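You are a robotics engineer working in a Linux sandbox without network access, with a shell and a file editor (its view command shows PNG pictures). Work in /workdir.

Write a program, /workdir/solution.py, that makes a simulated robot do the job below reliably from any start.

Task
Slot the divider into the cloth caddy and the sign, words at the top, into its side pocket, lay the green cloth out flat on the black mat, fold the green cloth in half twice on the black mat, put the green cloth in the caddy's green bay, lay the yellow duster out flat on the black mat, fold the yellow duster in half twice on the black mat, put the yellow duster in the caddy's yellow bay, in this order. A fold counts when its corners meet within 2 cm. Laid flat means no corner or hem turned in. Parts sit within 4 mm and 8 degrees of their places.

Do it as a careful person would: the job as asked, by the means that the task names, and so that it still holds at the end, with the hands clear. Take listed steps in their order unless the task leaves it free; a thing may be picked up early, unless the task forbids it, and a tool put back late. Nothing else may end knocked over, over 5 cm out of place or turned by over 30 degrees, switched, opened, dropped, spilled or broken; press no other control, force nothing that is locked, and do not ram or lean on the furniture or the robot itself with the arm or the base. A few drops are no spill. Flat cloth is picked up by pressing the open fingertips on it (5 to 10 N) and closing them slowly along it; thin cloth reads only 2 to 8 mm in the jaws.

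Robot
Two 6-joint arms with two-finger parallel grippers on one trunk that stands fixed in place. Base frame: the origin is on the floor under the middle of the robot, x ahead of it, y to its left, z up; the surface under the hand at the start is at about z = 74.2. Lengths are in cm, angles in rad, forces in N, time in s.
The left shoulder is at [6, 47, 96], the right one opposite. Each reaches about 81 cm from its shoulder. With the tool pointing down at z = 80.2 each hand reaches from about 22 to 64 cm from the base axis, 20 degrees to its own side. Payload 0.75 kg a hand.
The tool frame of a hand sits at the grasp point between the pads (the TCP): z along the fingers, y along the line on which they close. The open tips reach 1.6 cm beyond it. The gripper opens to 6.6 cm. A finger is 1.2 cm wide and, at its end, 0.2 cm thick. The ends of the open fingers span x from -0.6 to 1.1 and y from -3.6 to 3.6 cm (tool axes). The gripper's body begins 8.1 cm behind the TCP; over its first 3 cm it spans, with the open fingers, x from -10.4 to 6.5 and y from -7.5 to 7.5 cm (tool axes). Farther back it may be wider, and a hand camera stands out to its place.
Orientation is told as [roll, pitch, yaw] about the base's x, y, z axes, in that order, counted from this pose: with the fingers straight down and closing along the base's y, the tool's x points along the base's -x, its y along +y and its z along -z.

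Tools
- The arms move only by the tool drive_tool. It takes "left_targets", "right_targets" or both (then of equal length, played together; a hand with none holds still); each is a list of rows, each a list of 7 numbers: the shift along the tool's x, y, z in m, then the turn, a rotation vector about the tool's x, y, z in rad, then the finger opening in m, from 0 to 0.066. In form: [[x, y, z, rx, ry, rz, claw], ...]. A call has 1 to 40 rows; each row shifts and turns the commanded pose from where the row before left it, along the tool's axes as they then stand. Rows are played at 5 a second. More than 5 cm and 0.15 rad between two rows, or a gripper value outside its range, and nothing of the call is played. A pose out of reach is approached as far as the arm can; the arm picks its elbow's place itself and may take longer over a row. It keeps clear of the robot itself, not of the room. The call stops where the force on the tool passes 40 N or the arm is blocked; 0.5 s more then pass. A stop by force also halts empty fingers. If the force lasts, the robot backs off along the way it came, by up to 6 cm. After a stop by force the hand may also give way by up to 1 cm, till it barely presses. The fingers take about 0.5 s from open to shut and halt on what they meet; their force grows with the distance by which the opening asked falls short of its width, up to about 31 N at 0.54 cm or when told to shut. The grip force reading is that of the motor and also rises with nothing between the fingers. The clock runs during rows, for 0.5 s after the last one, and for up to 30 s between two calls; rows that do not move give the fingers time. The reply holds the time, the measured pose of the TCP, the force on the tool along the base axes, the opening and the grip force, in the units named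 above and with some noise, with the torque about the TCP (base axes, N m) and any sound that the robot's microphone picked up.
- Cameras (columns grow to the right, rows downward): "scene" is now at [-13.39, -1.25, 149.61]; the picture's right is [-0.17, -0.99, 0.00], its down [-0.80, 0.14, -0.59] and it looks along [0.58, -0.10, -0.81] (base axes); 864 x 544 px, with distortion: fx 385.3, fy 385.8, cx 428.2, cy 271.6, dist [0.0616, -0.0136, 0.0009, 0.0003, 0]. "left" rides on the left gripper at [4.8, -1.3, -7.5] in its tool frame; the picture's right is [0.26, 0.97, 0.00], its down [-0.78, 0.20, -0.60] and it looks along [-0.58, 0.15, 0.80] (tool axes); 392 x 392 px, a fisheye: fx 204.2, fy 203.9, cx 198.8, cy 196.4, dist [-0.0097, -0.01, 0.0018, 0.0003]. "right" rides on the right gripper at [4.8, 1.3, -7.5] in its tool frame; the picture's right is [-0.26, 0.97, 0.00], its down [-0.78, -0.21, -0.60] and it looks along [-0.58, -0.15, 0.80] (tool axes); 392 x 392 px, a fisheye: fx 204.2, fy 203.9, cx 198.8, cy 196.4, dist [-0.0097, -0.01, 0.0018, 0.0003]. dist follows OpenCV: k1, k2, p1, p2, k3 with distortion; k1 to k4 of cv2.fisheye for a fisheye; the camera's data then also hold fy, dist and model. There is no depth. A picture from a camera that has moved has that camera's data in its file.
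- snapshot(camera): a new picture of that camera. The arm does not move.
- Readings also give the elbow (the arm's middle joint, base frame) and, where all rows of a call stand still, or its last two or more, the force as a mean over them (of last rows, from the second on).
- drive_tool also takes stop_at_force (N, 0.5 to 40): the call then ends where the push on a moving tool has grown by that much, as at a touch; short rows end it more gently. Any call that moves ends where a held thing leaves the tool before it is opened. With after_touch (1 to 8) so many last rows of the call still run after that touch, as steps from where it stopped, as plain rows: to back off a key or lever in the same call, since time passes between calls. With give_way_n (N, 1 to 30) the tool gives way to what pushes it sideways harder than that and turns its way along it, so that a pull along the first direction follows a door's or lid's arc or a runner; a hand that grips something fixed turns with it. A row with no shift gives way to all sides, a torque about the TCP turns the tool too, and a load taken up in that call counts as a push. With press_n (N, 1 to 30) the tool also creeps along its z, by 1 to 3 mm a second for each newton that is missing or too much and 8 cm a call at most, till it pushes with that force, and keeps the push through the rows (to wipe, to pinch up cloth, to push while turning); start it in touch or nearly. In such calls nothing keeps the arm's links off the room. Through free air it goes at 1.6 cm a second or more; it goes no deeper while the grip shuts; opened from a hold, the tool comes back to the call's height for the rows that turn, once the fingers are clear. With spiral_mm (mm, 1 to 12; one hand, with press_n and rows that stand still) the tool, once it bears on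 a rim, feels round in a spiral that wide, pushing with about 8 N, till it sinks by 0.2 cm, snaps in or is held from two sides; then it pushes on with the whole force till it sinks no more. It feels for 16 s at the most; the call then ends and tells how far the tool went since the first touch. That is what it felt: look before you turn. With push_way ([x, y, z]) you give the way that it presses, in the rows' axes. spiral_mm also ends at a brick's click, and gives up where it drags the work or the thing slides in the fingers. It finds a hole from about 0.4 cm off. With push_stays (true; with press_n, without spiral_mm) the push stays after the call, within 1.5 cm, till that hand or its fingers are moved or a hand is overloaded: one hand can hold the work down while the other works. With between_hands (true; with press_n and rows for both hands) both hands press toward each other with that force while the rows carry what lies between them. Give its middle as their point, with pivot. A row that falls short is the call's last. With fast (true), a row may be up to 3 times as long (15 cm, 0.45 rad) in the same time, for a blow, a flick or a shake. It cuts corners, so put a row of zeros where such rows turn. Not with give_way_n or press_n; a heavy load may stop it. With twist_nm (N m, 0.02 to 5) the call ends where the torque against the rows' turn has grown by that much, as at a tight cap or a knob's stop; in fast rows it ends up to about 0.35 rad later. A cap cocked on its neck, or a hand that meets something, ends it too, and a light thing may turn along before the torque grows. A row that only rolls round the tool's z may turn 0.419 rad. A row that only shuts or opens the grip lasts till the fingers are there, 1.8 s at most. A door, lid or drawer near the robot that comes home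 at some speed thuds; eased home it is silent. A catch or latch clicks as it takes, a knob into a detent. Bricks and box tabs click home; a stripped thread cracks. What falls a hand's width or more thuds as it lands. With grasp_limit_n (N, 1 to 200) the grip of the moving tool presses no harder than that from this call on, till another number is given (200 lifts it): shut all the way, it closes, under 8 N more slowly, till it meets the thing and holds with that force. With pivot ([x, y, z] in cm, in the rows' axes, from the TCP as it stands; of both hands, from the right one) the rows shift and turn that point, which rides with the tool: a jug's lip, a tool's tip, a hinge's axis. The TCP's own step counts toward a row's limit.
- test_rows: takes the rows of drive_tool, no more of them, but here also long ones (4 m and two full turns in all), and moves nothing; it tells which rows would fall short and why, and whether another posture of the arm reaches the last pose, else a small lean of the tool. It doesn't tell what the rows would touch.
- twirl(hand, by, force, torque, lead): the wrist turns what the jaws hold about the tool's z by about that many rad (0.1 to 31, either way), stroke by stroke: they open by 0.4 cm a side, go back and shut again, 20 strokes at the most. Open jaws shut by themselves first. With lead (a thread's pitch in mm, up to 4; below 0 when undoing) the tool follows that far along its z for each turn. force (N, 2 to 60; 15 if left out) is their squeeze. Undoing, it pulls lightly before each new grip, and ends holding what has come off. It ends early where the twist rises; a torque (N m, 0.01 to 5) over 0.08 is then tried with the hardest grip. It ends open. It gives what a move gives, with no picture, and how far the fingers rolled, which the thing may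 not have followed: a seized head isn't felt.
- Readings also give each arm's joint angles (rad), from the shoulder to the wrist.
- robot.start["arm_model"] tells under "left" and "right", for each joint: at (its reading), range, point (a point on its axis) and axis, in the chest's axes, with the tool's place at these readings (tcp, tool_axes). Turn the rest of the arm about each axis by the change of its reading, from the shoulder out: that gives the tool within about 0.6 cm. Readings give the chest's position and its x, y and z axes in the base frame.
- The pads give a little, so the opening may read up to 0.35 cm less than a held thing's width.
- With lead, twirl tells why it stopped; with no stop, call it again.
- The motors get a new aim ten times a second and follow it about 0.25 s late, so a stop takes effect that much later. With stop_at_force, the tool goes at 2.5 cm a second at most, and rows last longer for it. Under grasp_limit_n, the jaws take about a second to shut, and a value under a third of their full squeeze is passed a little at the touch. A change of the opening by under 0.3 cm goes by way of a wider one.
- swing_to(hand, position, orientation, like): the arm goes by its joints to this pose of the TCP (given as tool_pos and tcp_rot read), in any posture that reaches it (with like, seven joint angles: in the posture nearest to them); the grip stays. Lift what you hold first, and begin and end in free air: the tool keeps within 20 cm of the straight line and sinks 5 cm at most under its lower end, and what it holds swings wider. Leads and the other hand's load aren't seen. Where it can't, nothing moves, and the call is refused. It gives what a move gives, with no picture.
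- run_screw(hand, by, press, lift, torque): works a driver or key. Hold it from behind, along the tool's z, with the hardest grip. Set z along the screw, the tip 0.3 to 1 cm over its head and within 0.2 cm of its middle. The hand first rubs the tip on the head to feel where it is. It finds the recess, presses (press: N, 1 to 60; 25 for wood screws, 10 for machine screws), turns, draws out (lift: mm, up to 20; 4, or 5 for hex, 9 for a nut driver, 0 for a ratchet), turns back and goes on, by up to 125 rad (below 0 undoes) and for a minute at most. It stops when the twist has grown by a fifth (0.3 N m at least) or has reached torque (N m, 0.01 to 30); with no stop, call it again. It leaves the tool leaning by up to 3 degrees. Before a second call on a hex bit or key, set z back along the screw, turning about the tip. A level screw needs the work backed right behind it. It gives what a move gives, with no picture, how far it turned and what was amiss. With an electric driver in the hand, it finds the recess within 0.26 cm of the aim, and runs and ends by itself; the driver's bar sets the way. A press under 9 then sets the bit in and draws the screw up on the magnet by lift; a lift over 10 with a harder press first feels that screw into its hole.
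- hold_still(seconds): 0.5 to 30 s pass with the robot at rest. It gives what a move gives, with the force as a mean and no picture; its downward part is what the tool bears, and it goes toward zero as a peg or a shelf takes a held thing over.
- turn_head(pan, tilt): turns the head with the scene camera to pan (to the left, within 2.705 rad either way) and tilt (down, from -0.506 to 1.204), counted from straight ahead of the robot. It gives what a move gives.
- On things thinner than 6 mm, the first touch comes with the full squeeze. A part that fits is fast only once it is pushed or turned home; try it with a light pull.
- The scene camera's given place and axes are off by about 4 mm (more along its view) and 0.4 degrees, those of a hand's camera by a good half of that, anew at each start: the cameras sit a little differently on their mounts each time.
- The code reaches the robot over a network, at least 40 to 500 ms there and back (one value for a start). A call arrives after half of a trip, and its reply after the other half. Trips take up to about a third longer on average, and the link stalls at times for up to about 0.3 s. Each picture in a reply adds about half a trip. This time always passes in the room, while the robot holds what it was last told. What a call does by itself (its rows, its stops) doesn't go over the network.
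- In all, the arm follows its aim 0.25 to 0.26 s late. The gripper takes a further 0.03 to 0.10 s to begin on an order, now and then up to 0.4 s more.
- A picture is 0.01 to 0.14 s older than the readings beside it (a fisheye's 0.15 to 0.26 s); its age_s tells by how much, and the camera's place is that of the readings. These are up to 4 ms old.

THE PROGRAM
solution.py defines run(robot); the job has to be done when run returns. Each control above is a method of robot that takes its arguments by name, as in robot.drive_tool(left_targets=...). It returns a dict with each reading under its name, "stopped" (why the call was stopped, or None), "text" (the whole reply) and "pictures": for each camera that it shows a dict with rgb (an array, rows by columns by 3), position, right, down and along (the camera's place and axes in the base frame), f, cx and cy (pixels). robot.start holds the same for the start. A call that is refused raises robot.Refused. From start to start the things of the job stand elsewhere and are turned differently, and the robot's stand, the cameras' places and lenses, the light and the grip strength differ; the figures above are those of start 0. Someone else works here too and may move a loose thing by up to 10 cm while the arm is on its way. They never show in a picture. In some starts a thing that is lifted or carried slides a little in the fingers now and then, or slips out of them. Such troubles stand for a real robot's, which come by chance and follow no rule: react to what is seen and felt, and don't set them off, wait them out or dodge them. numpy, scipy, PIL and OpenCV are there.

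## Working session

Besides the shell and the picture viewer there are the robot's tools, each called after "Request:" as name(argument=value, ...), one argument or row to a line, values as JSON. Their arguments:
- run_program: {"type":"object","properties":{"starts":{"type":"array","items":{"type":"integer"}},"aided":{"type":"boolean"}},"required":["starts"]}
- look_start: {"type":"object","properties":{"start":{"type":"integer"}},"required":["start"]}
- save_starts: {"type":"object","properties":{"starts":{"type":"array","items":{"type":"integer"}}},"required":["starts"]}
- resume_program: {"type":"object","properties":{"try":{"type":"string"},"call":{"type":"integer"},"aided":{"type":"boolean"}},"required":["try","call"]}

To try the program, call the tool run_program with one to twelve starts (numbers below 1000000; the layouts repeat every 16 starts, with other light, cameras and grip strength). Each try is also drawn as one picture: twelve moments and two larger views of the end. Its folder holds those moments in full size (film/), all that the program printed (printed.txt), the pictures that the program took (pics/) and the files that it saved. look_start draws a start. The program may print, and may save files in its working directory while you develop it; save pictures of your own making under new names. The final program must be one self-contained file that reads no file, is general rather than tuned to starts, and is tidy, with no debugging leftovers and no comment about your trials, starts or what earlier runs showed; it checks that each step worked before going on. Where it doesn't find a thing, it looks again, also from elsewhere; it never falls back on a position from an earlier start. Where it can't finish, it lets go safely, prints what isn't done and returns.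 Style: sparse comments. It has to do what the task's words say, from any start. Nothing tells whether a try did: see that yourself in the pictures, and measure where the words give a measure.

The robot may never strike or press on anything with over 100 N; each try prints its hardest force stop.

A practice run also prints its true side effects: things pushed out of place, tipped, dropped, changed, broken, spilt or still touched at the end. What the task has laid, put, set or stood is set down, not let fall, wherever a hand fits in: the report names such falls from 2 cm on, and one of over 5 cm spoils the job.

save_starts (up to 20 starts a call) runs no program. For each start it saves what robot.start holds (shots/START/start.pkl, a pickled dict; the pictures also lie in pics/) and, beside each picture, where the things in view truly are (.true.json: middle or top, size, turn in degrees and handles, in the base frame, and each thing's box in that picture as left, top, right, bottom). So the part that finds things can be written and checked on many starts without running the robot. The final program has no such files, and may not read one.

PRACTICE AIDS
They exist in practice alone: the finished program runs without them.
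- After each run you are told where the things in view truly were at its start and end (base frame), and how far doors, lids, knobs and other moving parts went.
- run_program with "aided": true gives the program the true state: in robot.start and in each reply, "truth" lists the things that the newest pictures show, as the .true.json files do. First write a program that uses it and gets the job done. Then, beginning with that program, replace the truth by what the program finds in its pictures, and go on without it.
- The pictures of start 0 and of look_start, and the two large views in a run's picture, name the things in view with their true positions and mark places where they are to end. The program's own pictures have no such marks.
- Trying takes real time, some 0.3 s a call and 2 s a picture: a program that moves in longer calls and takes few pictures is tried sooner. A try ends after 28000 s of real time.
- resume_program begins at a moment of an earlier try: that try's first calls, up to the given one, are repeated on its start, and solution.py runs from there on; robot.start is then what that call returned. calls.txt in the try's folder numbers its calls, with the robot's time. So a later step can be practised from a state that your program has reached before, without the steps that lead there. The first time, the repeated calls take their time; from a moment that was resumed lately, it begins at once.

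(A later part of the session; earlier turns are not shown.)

```bash
cd /workdir && ls && cat dev/queue.txt && cat dev/p_y.py && wc -l src/*.py
```

```text
__pycache__
b.sh
dev
pics
runs
shots
solution.py
src
start0
v
036_start68 200
034_start60 329
X.ins=2.2; X.b=2.4; X.f=1.8; X.dep=2.3; X.c=0.65; X.zb=0.25; X.g=4.5; X.hd=-2.2; X.sp=4
def zs(f,tag):
    f.world.overview(); f.world.last=None; c=my_corners(f.world,f.colour)[f.order]; F=f.frame.inverse()
    P('M  ',tag,ROBOT[0].n,'w',[a.width for a in f.pair],np.round((F@c)*[1,f.sd,1],1).tolist(),'tips',[np.round((F@a.pose.tip)*[1,f.sd,1],1).tolist() for a in f.pair]); return c
def shot(f,arm,tag,r=100):
    v=f.world.view(arm.name); c=v.project(arm.read.tip).astype(int); save('s_'+tag,cv2.resize(v.rgb[max(c[1]-r-20,0):c[1]+r-20,c[0]-r:c[0]+r][::-1,::-1],(320,320),interpolation=cv2.INTER_CUBIC))
def head(f,tag,at_=(36,0,78.),r=55):
    v=f.world.overview(); f.world.last=None; c=v.project(np.array(at_)).astype(int); save('s_'+tag,cv2.resize(v.rgb[c[1]-r:c[1]+r,c[0]-r:c[0]+r],(320,320),interpolation=cv2.INTER_CUBIC))
def fold_w(self,outline):
    hands,rig=self.hands,self.rig; th=self.thickness
    side=self.sd=1 if outline.centre[1]<0 else -1
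    c=my_corners(self.world,self.colour); k=np.argsort(-side*c[:,1]); self.order=sorted(k[:2],key=lambda i:c[i,2])+sorted(k[2:],key=lambda i:c[i,2])
    corners=self.box(outline); B=rig.left if side>0 else rig.right; A=rig.other(B); self.pair=(B,)
    end,corner,other=corners[[1,2,3]] if side>0 else corners[[0,3,2]]
    o=unit(corner-other); u=-side*left_of(o); frame=self.frame=level(corner,SURFACE,angle_of(u))
    def pose(tip,way,cant,grip,lean=0.0):
        """lower fingertip at tip, fingers canted towards the heading way"""
        axes=frame.axes@hand_axes(side*(way+np.pi/2),lean,-side*cant)
        return tips_at(frame@(np.array(tip,float)*[1,side,1])+axes[:,1]*np.sign(axes[2,1])*grip/2,axes,grip)
    rim=outline.rim(end-X.ins*o,-u); W=(rim-corner)@u; oe=(end-corner)@o; oa=oe-X.ins; slope=oe/W
    g=X.b+1.6; ca=0.36; la=0.3
    pb=Pinch(B,pose((W-X.b+g*np.cos(ca),oa,0.1+0.5*np.sin(la)),-np.pi,ca,g,la),rim,12); p0=pb.pose
    P('M   W',round(W,1),'oa',round(oa,1),'slack',round(B.slack(pb.pose),1))
    zs(self,'start')
    hands.reach_for([pb],outline,self.colour,False); fix=p0.twist_to(pb.pose)
    def PB(*a,**k):
        p=pose(*a,**k).twisted(fix); P('    slack',round(B.slack(p),1)); return p
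    rig.move({B:[PB((W-X.b+0.9,oa,-0.1),-np.pi,ca,1.0,la)]},4,grip_speed=2.5,rest=1); zs(self,'spine'); shot(self,B,'spine')
    rig.move({B:[PB((W-X.b,oa,1.2),-np.pi,0.5,1.0,0.2),PB((W-X.b-0.3,oa,X.zb+0.5),X.hd,X.c,2.0)]},4,rest=1); zs(self,'turned'); shot(self,B,'turned')
    for e in (8,5):
        rig.move({B:PB((e,-X.dep+slope*e,X.zb),X.hd,X.c,X.g)},X.sp,rest=1); zs(self,'e%d'%e); shot(self,B,'e%d'%e)
    rig.move({B:PB((X.f,-X.dep,X.zb),-np.pi/2,0.58,X.g)},X.sp,rest=1); zs(self,'traced'); shot(self,B,'traced')
    rig.move({B:[PB((X.f,-X.dep-0.8,2.0),-np.pi/2,0.58,3.0),PB((X.f,-X.dep-1.0,2.6),-np.pi/2,0.58,0.0)]},4,grip_speed=4,rest=2); zs(self,'shut'); shot(self,B,'shut')
    rig.move({B:PB((X.f,-X.dep-2,6),-np.pi/2,0.5,0.0)},6,rest=1); zs(self,'up'); shot(self,B,'up')
@guarded
def run(robot):
    variant(); f=restore(); TOP[0]=f; h=f.hands; colour=f.colour
    o=h.look(colour,0.15+f.thickness); measure(f,'f1',o)
    fold_w(f,o)
   106 src/a_geom.py
   130 src/b_edges.py
   316 src/c_arm.py
   248 src/d_world.py
   314 src/e_plates.py
    93 src/f_outline.py
   321 src/g_hands.py
   226 src/h_spread.py
   201 src/i_fold.py
  1955 total
```

```bash
cd /workdir && cat src/i_fold.py
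```

```text
class Folder:
    """Folds by pinching along the middle: the halves hang together and are drawn down onto the mat."""

    def __init__(self, spreader):
        self.spreader, self.hands, self.world, self.rig = spreader, spreader.hands, spreader.world, spreader.rig
        self.colour, self.side, self.thickness = spreader.colour, spreader.side, spreader.thickness
        self.spine = heading(0.0)

    def box(self, outline):
        """The outline's four corners, anticlockwise, beginning with the two that end the last fold's spine."""
        points = cv2.boxPoints(cv2.minAreaRect(outline.points.astype(np.float32)))
        points = sorted(points, key=lambda p: wrap(angle_of(p - outline.centre) - angle_of(self.spine) - np.pi / 2))
        corners = [outline.corner_near(p, 2.0) for p in points]
        return np.array([p if c is None else c.xy for p, c in zip(points, corners)])

    def release(self, arms, opening=2.4):
        """Opens the hands without moving the finger under the spine, and draws them back along the fingers."""
        paths = {}
        for arm in arms:
            here = arm.goal
            opened = here.shifted(here.axes[:, 1] * np.sign(here.axes[2, 1]) * opening / 2, opening)
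            paths[arm] = [opened, opened.shifted(-3 * here.axes[:, 2]), opened.shifted(-4 * here.axes[:, 2] + 3 * UP, opening + 1.5)]
        self.hands.held.clear()
        self.hands.insist(paths, 8, grip_speed=4)

    def middle_pinches(self, corners, inset=2.2):
        near_right, far_right, far_left, near_left = corners
        # the half that ends on top comes out a little longer
        share = 0.5 - 1.5 * self.thickness / self.side
        left, right = near_left + share * (far_left - near_left), near_right + share * (far_right - near_right)
        along = unit(left - right)
        return self.hands.together(*(self.hands.ridge_pinches(arm, at(end - arm.side * inset * along, SURFACE), -arm.side * along, 16)
                                     for arm, end in zip(self.rig.arms, (left, right))))

    def fold_once(self, outline, pinches):
        hands, spreader, length = self.hands, self.spreader, self.side / 2 - 1.5
        span = norm(pinches[0].pose.tip - pinches[1].pose.tip) - 0.3
        hands.take(pinches, outline, self.colour, exact=True)
        DBG_note(self, 'nip1')
        facings = hands.hang(np.array([spreader.near + 6, spreader.middle, SURFACE + length + 3]), span)
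        way = hands.over_edge(length, spreader.near + length + 0.8, 1.3)
        mat = self.world.mat.pos[1]
        middle = np.clip(4.5 * np.sign(mat), mat - 3, mat + 3)
        pairs = [hands.pair(np.array([x, middle, z]), span, facings, cant=0.45 * cant) for x, z, cant in way]
        hands.both(pairs[:1], 12, rest=3)
        hands.both(pairs[1:], 10, rest=1)
        DBG_note(self, 'laid1')
        self.release(self.rig.arms)
        self.spine = heading(0.0)

    def lift(self, arm, height):
        here = arm.goal
        return [arm.reaching(at(here.tip, SURFACE + z), here.facing, 0.1, grip=0.0) for z in (6, height)]

    def cross_pinches(self, outline):
        """Two ridges across the halved cloth, so close together that the near hand leans over the far one's camera."""
        hands, corners = self.hands, self.box(outline)
        hem, along = corners[2:].mean(0), unit(left_of(corners[3] - corners[2]))
        along *= np.sign(along[0])
        depth, found = np.median(outline.between_rims(hem, along), 0), []
        for arm in self.rig.arms:
            line = hem - arm.side * (X.bias or 2.6 * self.thickness) * left_of(along)
            near, far = (at(line + x * along, SURFACE + self.thickness) for x in (depth[0] + X.inset, depth[1] - 2.3))
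            near = hands.ridge_pinches(arm, near, along, 16, X.opening, (0.45, 0.55, 0.63), [0])
            far = hands.ridge_pinches(self.rig.other(arm), far, along, 16, X.opening, (0.07, 0.0, -0.08, -0.16, -0.24), [0])
            found += [pair for pair in [hands.together(near, far, 2.7)] if pair]
        if not found:
            raise Mishap("the cloth is out of reach")
        return min(found, key=lambda pair: pair[0].cost)

    def fold_again(self, outline):
        hands, length = self.hands, self.side / 2 - 1.5
        near, far = pinches = self.cross_pinches(outline)
        hands.hover({near.arm: near.pose.shifted(at(-2.9 * near.along, HOVER)), far.arm: far.pose.raised(HOVER)})
        hands.take(pinches, outline, self.colour, X.force, True)
        if min(p.arm.width for p in pinches) < 0.13 + 1.55 * self.thickness:
            P('M   THIN', [p.arm.width for p in pinches])
        DBG_note(self, 'nip2'); P('M   lifted', [p.arm.width for p in pinches])
        start = level((near.pose.tip + far.pose.tip) / 2, near.pose.tip[2], angle_of(near.along))
        holds, yaw = {p.arm: start.inverse() @ p.pose for p in pinches}, -near.arm.side * np.pi / 2

        def carried(frames):
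            return {arm: [(frame @ hold).opened(0.0) for frame in frames] for arm, hold in holds.items()}

        way = hands.over_edge(length, self.spreader.near + length + 1.0, 1.3 + 2 * self.thickness)
        for cant, y in product((0.45, 0.35, 0.25, 0.15, 0.0), (-4, -2, 0, 2, 4)):
            frames = [Pose([x, y, z], turn([0, share * (cant if x > 35 else 0.45), 0]) @ turn(UP * yaw)) for x, z, share in way]
            if all(arm.reaches(*path[-2:], slack=0.3) and hands.room(arm, path[-1]) > 1 for arm, path in carried(frames).items()):
                break
        P('   bar', cant, y)
        lifted = start.raised(length + 3 - self.thickness)
        turning = [level(start.pos + share ** 2 * (frames[0].pos - start.pos), lifted.pos[2], start.yaw + share * (yaw - start.yaw))
                   for share in (0.2, 0.4, 0.6, 0.8)]
        hands.carry(carried([lifted, *turning, frames[0]]), 12, rest=3)
        DBG_note(self, 'hang2'); P('M   hung', [p.arm.width for p in pinches])
        hands.carry(carried(frames[1:]), 10, rest=1)
        DBG_note(self, 'laid2')
        self.release(self.rig.arms)
        self.spine = heading(0.0)

    def take_spine(self, outline, arm):
        """One fingertip comes down on the spine while the other slides in under it."""
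        hands, corners = self.hands, self.box(outline)
        middle, along = corners[:2].mean(0), unit(corners[1] - corners[0])
        inward, bite, opening = left_of(along), X.bite, X.bite + 1.6
        for cant in (0.38, 0.28, 0.18):
            tip = at(middle + inward * (bite - opening / 2 * np.cos(cant)), SURFACE + opening / 2 * np.sin(cant) + 0.1)
            options = [option for yaw in (angle_of(along), angle_of(-along))
                       for option in islice(hands.fitting(arm, tip, yaw, opening, cant_towards(inward, yaw, cant)), 1)]
            if options:
                break
        else:
            raise Mishap("the cloth is out of reach")
        pinch = Pinch(arm, min(options, key=lambda o: o[0])[1], middle, 12)
        hands.reach_for([pinch], outline, self.colour, False)
        DBG_shot(self, arm, 're1')
        start = pinch.pose.raised(-0.4)
        closed = start.shifted(at(inward * np.cos(cant), -np.sin(cant)) * opening / 2, 0.0)
        stopped = self.rig.move({arm: closed}, 4, grip_speed=2.5, rest=2)
        DBG_shot(self, arm, 're2')
        hands.grasped([pinch], stopped)
        return np.sign(inward @ left_of(heading(pinch.pose.facing)))

    def stow(self, outline):
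        """Draws the cloth by its spine over the caddy's rim into the bay."""
        hands, arm, length = self.hands, self.rig.right, self.side / 2 - 1
        side = self.take_spine(outline, arm)
        bay = self.world.bay(self.colour)
        facing, height = bay.yaw + (side < 0) * np.pi, 1.3 + 2 * self.thickness
        path = [arm.reaching(bay @ [0, y, z], facing, 0.1, side * cant, 0.0) for y, z, cant in (
            (13.5, length + 2.5, 0.2), (12, length + 1, 0.3), (5, 0.75 * length, 0.3), (-2.5, 5, 0.3), (-6.1, height + 0.5, 0.25), (-6.1, height, 0.25))]
        hands.carry({arm: self.lift(arm, length + 3) + path[:1]}, 12, rest=3)
        DBG_note(self, 'hang3')
        P('   room', [round(hands.room(arm, p), 1) for p in path])
        hands.carry({arm: path[1:]}, 8, rest=1)
        DBG_note(self, 'laid3')
        self.release([arm])

    def neat(self, outline, folds):
        """Whether the outline is that of the cloth so often folded, with its corners together."""
        short, long = sorted(cv2.minAreaRect(outline.points.astype(np.float32))[1])
        half = self.side / 2
        P('   neat', folds, round(short, 2), round(long, 2), round(outline.area / short / long, 3))
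        if folds == 1:
            return half - 1 < short < half + X.f1 and abs(long - self.side) < 1.5 and outline.area > 0.88 * short * long
        return half - 1 < short and long < half + X.f2 and outline.area > 0.85 * short * long

    def from_above(self, xy, z):
        """The cloth around xy as the right hand sees it, or None."""
        hands, arm = self.hands, self.rig.right
        facing = arm.bearing(xy)
        hands.hover({arm: arm.reaching(at(xy - 9 * heading(facing), SURFACE + 18), facing, -0.3, grip=OPEN)})
        view, plan = self.world.close_up(arm, learn=False), Plan(xy - 19, xy + 19, 0.25)
        found = blobs(morph(hands.seen(view, self.colour, plan, z) > 0.45, cv2.MORPH_CLOSE, 1), 700)
        outline = Outline(plan, ndi.binary_fill_holes(found[0]), z) if found else None
        DBG_above(self, view, plan, z, outline)
        return outline

    def stowed(self):
        bay = self.world.bay(self.colour)
        outline = self.from_above(bay.pos[:2], bay.pos[2] + 3 * self.thickness)
        measure(self, 'stow', outline)
        return outline is not None and self.neat(outline, 2) and np.abs(bay.inverse() @ at(outline.points, 0.0))[:, :2].max() < BAY_SIZE / 2 + 0.6

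    def work(self):
        """Lays the cloth out, folds it twice and stows it; each step is checked, and a poor one is made again."""
        hands, spreader, folds, retries = self.hands, self.spreader, 0, 0
        for _ in range(X.looks):
            try:
                outline = hands.look(self.colour, 0.15 + folds * self.thickness)
                if folds:
                    measure(self, 'f%d' % folds, outline)
                if folds == 2 and not self.neat(outline, 2):
                    folds, retries = 1, retries + 1
                if folds and (retries > 2 or not self.neat(outline, folds) or not self.world.on_mat(outline, 0.5)):
                    P('M   AGAIN')
                    folds = retries = 0
                if folds == 0:
                    corners = spreader.work_on(outline)
                    pinches = corners is not None and self.middle_pinches(corners)
                    if pinches:
                        folds, spreader.smoothed = 1, 0
                        self.fold_once(outline, pinches)
                    elif corners is not None:
                        spreader.open_further(outline)
                elif folds == 1:
                    folds = 2
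                    self.fold_again(outline)
                else:
                    retries += 1
                    measure(self, 'f2h', self.from_above(outline.centre, SURFACE + 3 * self.thickness))
                    self.stow(outline)
                    if self.stowed():
                        return
                    folds = 0
            except Mishap as mishap:
                P('M   mishap', ROBOT[0].n, str(mishap)[:60])
                hands.recover() if folds else spreader.carry_on()
        raise Trouble("it is not folded and in its bay")
```

```bash
cd /workdir && cat src/g_hands.py
```

```text
BITE = 2.7
PINCH_OPENING = 4.5
HOVER = 5.0
LEANS = (0.1, 0.0, 0.2, -0.1, 0.3, -0.2, 0.4, -0.3, 0.5, -0.4, 0.6, -0.5)
DECK, DECK_SIZE = Pose([0, 0, 60]), (31, 80, 62)
HAND_BLOCKS = (((0, 0, -0.7), (2.4, 8, 4.6)), ((0, 0, -5.5), (4, 12.9, 5.2)), ((0, 0, -9.8), (7, 15, 3.4)),
               ((-6.8, 0, -11), (7.6, 6, 5.9)), ((5, 0, -7.7), (3, 5.4, 2.6)), ((0, 0, -17), (6, 7, 12)))


class Mishap(Exception):
    """The cloth slipped, or was not where it had been seen."""


class Pinch:
    """A place for the open fingertips; the hand's picture is checked within radius of point."""

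    def __init__(self, arm, pose, point, radius, along=None, cost=0.0):
        self.arm, self.pose, self.point, self.radius, self.along, self.cost = arm, pose, point, radius, along, cost
        self.outer, self.offset, self.bite = 0.0, 0.0, BITE


def gap(*hands):
    """Clearance between two hands, each given as its arm and pose."""
    return min(box_distance(pose @ arm.body(pose.grip), other @ Pose(centre), size)
               for (arm, pose), (_, other) in (hands, hands[::-1]) for centre, size in HAND_BLOCKS)


def cant_towards(direction, facing, cant):
    return cant * np.sign(direction @ left_of(heading(facing)))


class Hands:
    """Seeing, pinching, carrying and letting go of cloth."""

    def __init__(self, world):
        self.world, self.rig = world, world.rig
        self.held, self.missed = {}, []

    def seen(self, view, colour, plan, z):
        return sample(cloth_share(view, colour), view.project(at(plan.xy, z)), np.nan)

    def outline(self, colour, height=0.15):
        """The cloth as the head sees it, or None."""
        world, plan = self.world, self.world.plan
        view = world.overview()
        world.track_caddy(view)
        label = plan.fill(rectangle(world.bay(colour), LABEL_SIZE, 0.8))
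        mask = (self.seen(view, colour, plan, SURFACE + height) > 0.45) & ~label
        for blob in blobs(morph(mask, cv2.MORPH_CLOSE, 1), 700):
            if world.table[blob].mean() > 0.4:
                return Outline(plan, ndi.binary_fill_holes(blob), SURFACE + height)
        return None

    def look(self, colour, height=0.15):
        self.stand_by()
        outline = self.outline(colour, height)
        if outline is None and not self.held:
            self.rig.park()
            for pan, tilt in ((0.0, 0.0), (0.45, 0.0), (-0.45, 0.0), (0.0, 0.25)):
                self.world.glance(pan, tilt)
                outline = outline or self.outline(colour, height)
            self.world.glance(0.0, 0.0)
        DBG_look(self, colour, outline)
        if outline is None:
            raise Mishap("the cloth is not in sight")
        return outline

    def room(self, arm, pose):
        """Clearance of a hand from the caddy, what stands in it, the wall and the robot."""
        world, points = self.world, pose @ arm.body(pose.grip)
        plates = [plate.distance(points, world.caddy @ plate.seat) for plate in world.fitted]
        return min(plates + [world.caddy_gap(points), world.mat.pos[0] + 30 - points[:, 0].max(), box_distance(points, DECK, DECK_SIZE)])

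    def fitting(self, arm, tip, yaw, opening, cant=0.0, leans=LEANS):
        """Poses with the open fingertips at tip that the arm reaches and has room for."""
        other, fingers = self.rig.other(arm), tip + np.outer(np.linspace(-0.5, 0.5, 7) * opening, at(left_of(heading(yaw)), 0.0))
        if self.world.caddy_gap(fingers) < 0.8:
            return
        for lean in leans:
            pose = tips_at(tip, hand_axes(yaw, lean, cant), opening)
            if arm.reaches(pose.raised(-0.7), pose, slack=X.slack) and arm.reaches(pose.raised(HOVER + 1), slack=X.slack - 0.4) and self.room(arm, pose) > 0.8:
                if other not in self.held or gap((arm, pose), (other, other.goal.opened(0.0))) > 3.0:
                    yield abs(lean - 0.05) + 0.1 * abs(arm.roll(pose)), pose

    def edge_pinches(self, arm, outline, corner, ahead, offsets=(1.5, 2.2, 3.0, 4.0, 5.0)):
        """Ways of pinching an edge beside a corner with one fingertip on the cloth, the best first."""
        along = corner.ahead if ahead else corner.behind
        found = []
        for skew in (0, 0.2, -0.2, 0.4, -0.4):
            across = heading(angle_of(along) + skew + (np.pi / 2 if ahead else -np.pi / 2))
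            for offset in offsets:
                rim = outline.rim(corner.xy + offset * along, across)
                if rim is not None and outline.inside(rim + BITE * across) > 1.0:
                    break
            else:
                continue
            tip = at(rim + (BITE - PINCH_OPENING / 2) * across, SURFACE)
            if box_distance(tip[None], self.world.caddy, TRAY_SIZE) < 0 or tip[0] < self.world.edge + 2:
                continue
            extra = 2 * abs(skew) + 0.3 * abs(offset - offsets[0]) + sum(norm(rim - spot) < 3 for spot in self.missed)
            for flip in (0, np.pi):
                for cost, pose in islice(self.fitting(arm, tip, angle_of(along) + skew + flip, PINCH_OPENING), 4):
                    pinch = Pinch(arm, pose, rim, 5.5, heading(angle_of(along) + skew), cost + extra + 0.1 * flip)
                    pinch.outer, pinch.offset = -np.sign(across @ pose.axes[:2, 1]), offset
                    found.append(pinch)
        return sorted(found, key=lambda p: p.cost)

    def ridge_pinches(self, arm, tip, along, radius, opening=4.0, leans=LEANS, flips=(0, np.pi)):
        """Ways of raising a ridge that runs through tip, with both fingertips on the cloth, the best first."""
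        found = [Pinch(arm, pose, tip[:2], radius, along, cost + 0.1 * flip) for flip in flips
                 for cost, pose in islice(self.fitting(arm, tip, angle_of(along) + flip, opening, leans=leans), 5)]
        return sorted(found, key=lambda p: p.cost)

    @staticmethod
    def together(first, second, least=3.5):
        pairs = sorted(product(first[:12], second[:12]), key=lambda p: p[0].cost + p[1].cost)
        return next((list(pair) for pair in pairs if gap(*((p.arm, p.pose) for p in pair)) > least), None)

    def hover(self, poses, height=SURFACE + 12):
        """Brings hands to poses by a way above the things on the table."""
        paths = {}
        for arm, pose in poses.items():
            here = arm.goal
            far = norm((here.pos - pose.pos)[:2]) > 3 or abs(wrap(here.facing - pose.facing)) > 0.5
            away = here.raised(far * max(height - here.tip[2], 0), arm.aim.grip)
            above = (pose.raised(far * max(z - pose.tip[2], 0)) for z in height - np.arange(8))
            paths[arm] = [away if arm.reaches(away) else arm.reaching(away.tip, away.facing, grip=away.grip),
                          next(filter(arm.reaches, above), pose), pose]
        self.carry(paths, 24, rest=1)

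    def locate(self, pinch, outline, colour, follow):
        """How far the hand is to move by its own picture; unless it is to follow the cloth, that is only checked."""
        arm, point = pinch.arm, pinch.point
        view = self.world.close_up(arm, learn=False)
        own = view.tool.twist_to(arm.pose) * [1, 1, 0, 0, 0, 1]
        if not pinch.radius:
            return own
        other = self.rig.other(arm)
        body = other.pose @ other.body(other.width)
        body = body[(body - view.pos) @ view.axes[:, 2] > 1]
        if len(body) > 2:
            cv2.fillConvexPoly(view.classes, cv2.convexHull(view.project(body).astype(np.int32)), 0)
        patch = Plan(point - pinch.radius, point + pinch.radius, 0.2 + pinch.radius / 100)
        share = self.seen(view, colour, patch, outline.z)
        known = np.isfinite(share) & (np.linalg.norm(patch.xy - point, axis=-1) < pinch.radius)
        known &= np.abs(outline.inside(patch.xy)) < (5.5 if pinch.radius < 6 else 2.0)
        if known.sum() < 200:
            return own
        shift = np.zeros(2)
        for step, count in ((0.3, 8), (0.06, 4)):
            shifts = shift + step * np.array(list(product(range(-count, count + 1), repeat=2)))
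            expected = np.clip(0.5 + 3 * outline.inside(patch.xy[known] - shifts[:, None]), 0, 1)
            misfit = np.abs(expected - share[known]).mean(1) + 0.008 * (shifts ** 2).sum(1)
            shift = shifts[misfit.argmin()]
        P('   locate', arm.name, shift, own[:2], view.fitted, round(misfit.min(), 3), known.sum()); DBG_aim(view, point, outline, shift)
        if misfit.min() > 0.25 - 0.05 * follow or norm(shift) > (2.6 if follow and misfit.min() < 0.12 else 1.8):
            self.missed.append(point)
            raise Mishap("the cloth is not where it was seen")
        return own + np.r_[shift, 0, 0, 0, 0] * follow

    def reach_for(self, pinches, outline, colour, exact):
        """Brings the open fingertips onto the cloth."""
        self.hover({p.arm: p.pose.raised(HOVER) for p in pinches})
        for p in pinches:
            p.pose = p.pose.twisted(self.locate(p, outline, colour, not exact))
        self.carry({p.arm: p.pose.raised(1.5) for p in pinches}, 10, rest=1)
        self.rig.settle(*(p.arm for p in pinches), within=0.2, angle=0.012 if exact else 0.025, rounds=2 + exact, weights=(1, 1, 0.4))
        self.carry({p.arm: p.pose.raised(-0.3) for p in pinches}, 4)
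        for _ in range(3 * exact):
            misses = {p: at(p.pose.tip - p.arm.pose.tip, 0.0) for p in pinches}
            P('   touch', [np.r_[miss @ p.pose.axes[:, 1], norm(miss)] for p, miss in misses.items()])
            off = [p for p, miss in misses.items() if abs(miss @ p.pose.axes[:, 1]) > 0.08 or norm(miss) > 0.5]
            if not off:
                break
            self.carry({p.arm: p.pose.raised(1.5) for p in off}, 8)
            for p in off:
                p.arm.trim[:3] += 0.8 * misses[p]
            self.carry({p.arm: [p.pose.raised(1.5), p.pose.raised(-0.3)] for p in off}, 4)

    def rub(self, arms, openings, force, shifts=None):
        """Presses the fingertips down while they open or close."""
        touch = {arm: arm.aim.raised(arm.read.pos[2] - arm.aim.pos[2]) for arm in arms}
        stopped = self.rig.play({arm: [Pose(p.pos, p.axes, p.grip, (force + 2) * k) for k in (0.4, 0.7, 1, 1)] for arm, p in touch.items()})
        rows = {}
        for arm, p in touch.items():
            push, way = force + 2 + np.clip(force - arm.force[2], -5, 5), np.zeros(3) if shifts is None else shifts[arm]
            # the slight sway keeps the rows at their pace
            rows[arm] = [Pose(p.pos + p.axes[:, 0] * 0.012 * (k % 2) + way * (grip - openings[0]), p.axes, grip, push) for k, grip in enumerate(openings)]
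        return stopped or self.rig.play(rows)

    def nip(self, pinches, force):
        """Closes the fingertips along the cloth, going on if it springs free on the way."""
        arms, opening = [p.arm for p in pinches], pinches[0].pose.grip
        for _ in range(3):
            stopped = self.rub(arms, np.r_[np.linspace(opening, 0, int(2 * opening) + 2), 0, 0], force)
            opening = min(arm.width for arm in arms)
            if "left the tool" not in (stopped or "") or opening < 0.1:
                break
        return stopped

    def take(self, pinches, outline, colour, force=11.0, exact=False):
        self.reach_for(pinches, outline, colour, exact)
        self.grasped(pinches, self.nip(pinches, force))

    def grasped(self, pinches, stopped):
        for p in pinches:
            P('   pinched', p.arm.name, p.arm.width, 'at', p.point, p.arm.pose.tip - p.pose.tip, p.arm.force, ROBOT[0].time)
            self.held[p.arm] = p
        self.missed += [p.point for p in pinches]
        self.check(stopped)
        self.carry({p.arm: p.arm.pose.raised(2.5, 0.0) for p in pinches}, 8)
        self.missed = []

    def check(self, stopped):
        lost = [arm for arm in self.held if arm.width < 0.05 or "left the tool" in (stopped or "") and f"({arm.name} hand)" in stopped]
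        for arm in lost:
            del self.held[arm]
        if lost or stopped:
            raise Mishap("the cloth slipped" if lost else stopped)

    def carry(self, paths, speed, **options):
        self.check(self.rig.move(paths, speed, **options))

    def insist(self, paths, speed, **options):
        """A motion that is taken up again after a stop."""
        for _ in range(3):
            if not self.rig.move(paths, speed, **options):
                break

    def let_go(self, *arms):
        """Sets pinched edges down: the inner fingertip stays while the outer one strokes the hem out."""
        if not arms:
            return
        self.rig.move({arm: arm.goal.raised(SURFACE + 0.1 + 0.3 * arm.width - arm.goal.tip[2]) for arm in arms}, 8, stop_at_force=18)
        paths = {}
        for arm in arms:
            here, pinch = arm.goal, self.held.pop(arm)
            opening = pinch.bite + 0.8
            opened = here.shifted((unit(at(here.axes[:, 1], 0.0)) * pinch.outer + UP * abs(here.axes[2, 1])) * opening / 2, opening)
            paths[arm] = [opened, opened.raised(2.5), opened.raised(5.0, 6.0)]
        self.insist(paths, 10, grip_speed=4.5)

    def stroke(self, pinches, outline, colour):
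        """Smooths corners: the inner fingertip holds the cloth while the outer one slides out over the corner."""
        arms = [p.arm for p in pinches]
        self.reach_for(pinches, outline, colour, False)
        self.rub(arms, np.r_[0.6, 0.6, np.linspace(0.6, 6.2, 9), 6.2], X.iron, {p.arm: at(p.along, 0.0) / 2 for p in pinches})
        self.insist({arm: arm.goal.raised(4.0) for arm in arms}, 10)

    def lift_free(self):
        paths = {arm: [arm.goal.raised(0.5, max(arm.aim.grip, 3.0)), arm.goal.raised(max(SURFACE + 8 - arm.goal.tip[2], 0.5), PINCH_OPENING)]
                 for arm in self.rig.arms if arm not in self.held}
        if paths:
            self.insist(paths, 10)

    def recover(self):
        """Sets down on the mat whatever is still held."""
        mat = self.world.mat.pos
        self.lift_free()
        for attempt in range(2):
            try:
                self.stand_by()
                paths = {}
                for arm in self.held:
                    here, end = arm.goal, mat[:2] + (4, arm.side * (12 if len(self.held) > 1 else 3))
                    if here.tip[2] > SURFACE + 3.5 or box_distance(here.tip[None], self.world.mat, (*MAT_SIZE, 9)) > 0:
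                        paths[arm] = [arm.reaching(at(xy, z), here.facing, 0.1, grip=0.0) for xy, z in
                                      ((here.tip, max(here.tip[2], SURFACE + 18)), (end - (12, 0), SURFACE + 22), (end, SURFACE + 2))]
                if paths:
                    self.carry(paths, 15)
                break
            except Mishap:
                continue
        self.let_go(*self.held)

    def stand_by(self):
        """Takes the free hands out of the head's view of the mat."""
        poses = {}
        for arm in self.rig.arms:
            pose = tips_at(np.array([self.world.mat.pos[0] - 11, arm.side * 36, SURFACE + 19]), hand_axes(-arm.side * 1.0), PINCH_OPENING)
            if arm not in self.held and norm(arm.goal.pos - pose.pos) > 3:
                poses[arm] = pose
        if poses:
            self.hover(poses)

    def pair(self, middle, span, facings, angle=np.pi / 2, cant=0.0):
        """Poses of both hands holding a line; cant turns the fingers towards the robot."""
        reach, poses = at(heading(angle), 0.0) * span / 2, []
        for arm, facing in zip(self.rig.arms, facings):
            lean = (0.15 + max(24 - span, 0) * 0.045) * np.cos(facing - angle - (arm.side + 1) * np.pi / 2)
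            poses.append(arm.reaching(middle + arm.side * reach, facing, lean, cant_towards(-heading(0.0), facing, cant), 0.0, 1.3))
        return poses

    def both(self, pairs, speed, **options):
        self.carry(dict(zip(self.rig.arms, zip(*pairs))), speed, **options)

    def span(self):
        return norm(self.rig.left.pose.tip - self.rig.right.pose.tip)

    def hang(self, middle, span):
        """Lifts what both hands hold and brings it across in front of the robot; gives the hands' headings."""
        arms = self.rig.arms
        a, b = (arm.goal.tip for arm in arms)
        start, angle = (a + b) / 2, angle_of(a - b)
        facings, turns = np.array([arm.goal.facing for arm in arms]), np.zeros(2)
        for k, arm in enumerate(arms):
            # each hand turns its part of the cloth towards the other hand, the way that its last joint allows
            end = wrap(facings[k] - arm.side * np.pi / 2 - angle_of(self.held[arm].along) - arm.bearing(middle))
            turns[k] = end - wrap(facings[k] - arm.bearing(arm.goal.pos)) + arm.bearing(middle) - arm.bearing(arm.goal.pos)
        self.both([self.pair(at(start + (middle - start) * share, start[2] + (middle[2] - start[2]) * rise), span,
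                             facings + turns * share, angle + wrap(np.pi / 2 - angle) * share)
                   for share, rise in ((0.05, 0.3), (0.2, 0.6), (0.5, 0.85), (0.8, 0.97), (1, 1))], 18, rest=1)
        return facings + turns

    def over_edge(self, length, end, height):
        """Way (x, z, share of the cant) that draws a hanging cloth over the table's edge, which combs it straight."""
        edge, low = self.world.edge, max(0.45 * length, 6.5)
        return [(x, SURFACE + z, cant) for x, z, cant in (
            (edge - 3.5, length + 3, 0.5), (edge - 3.5, low, 1), (edge + 4, 0.6 * low, 1), (end - 4, height + 1, 1), (end, height, 1))]
```

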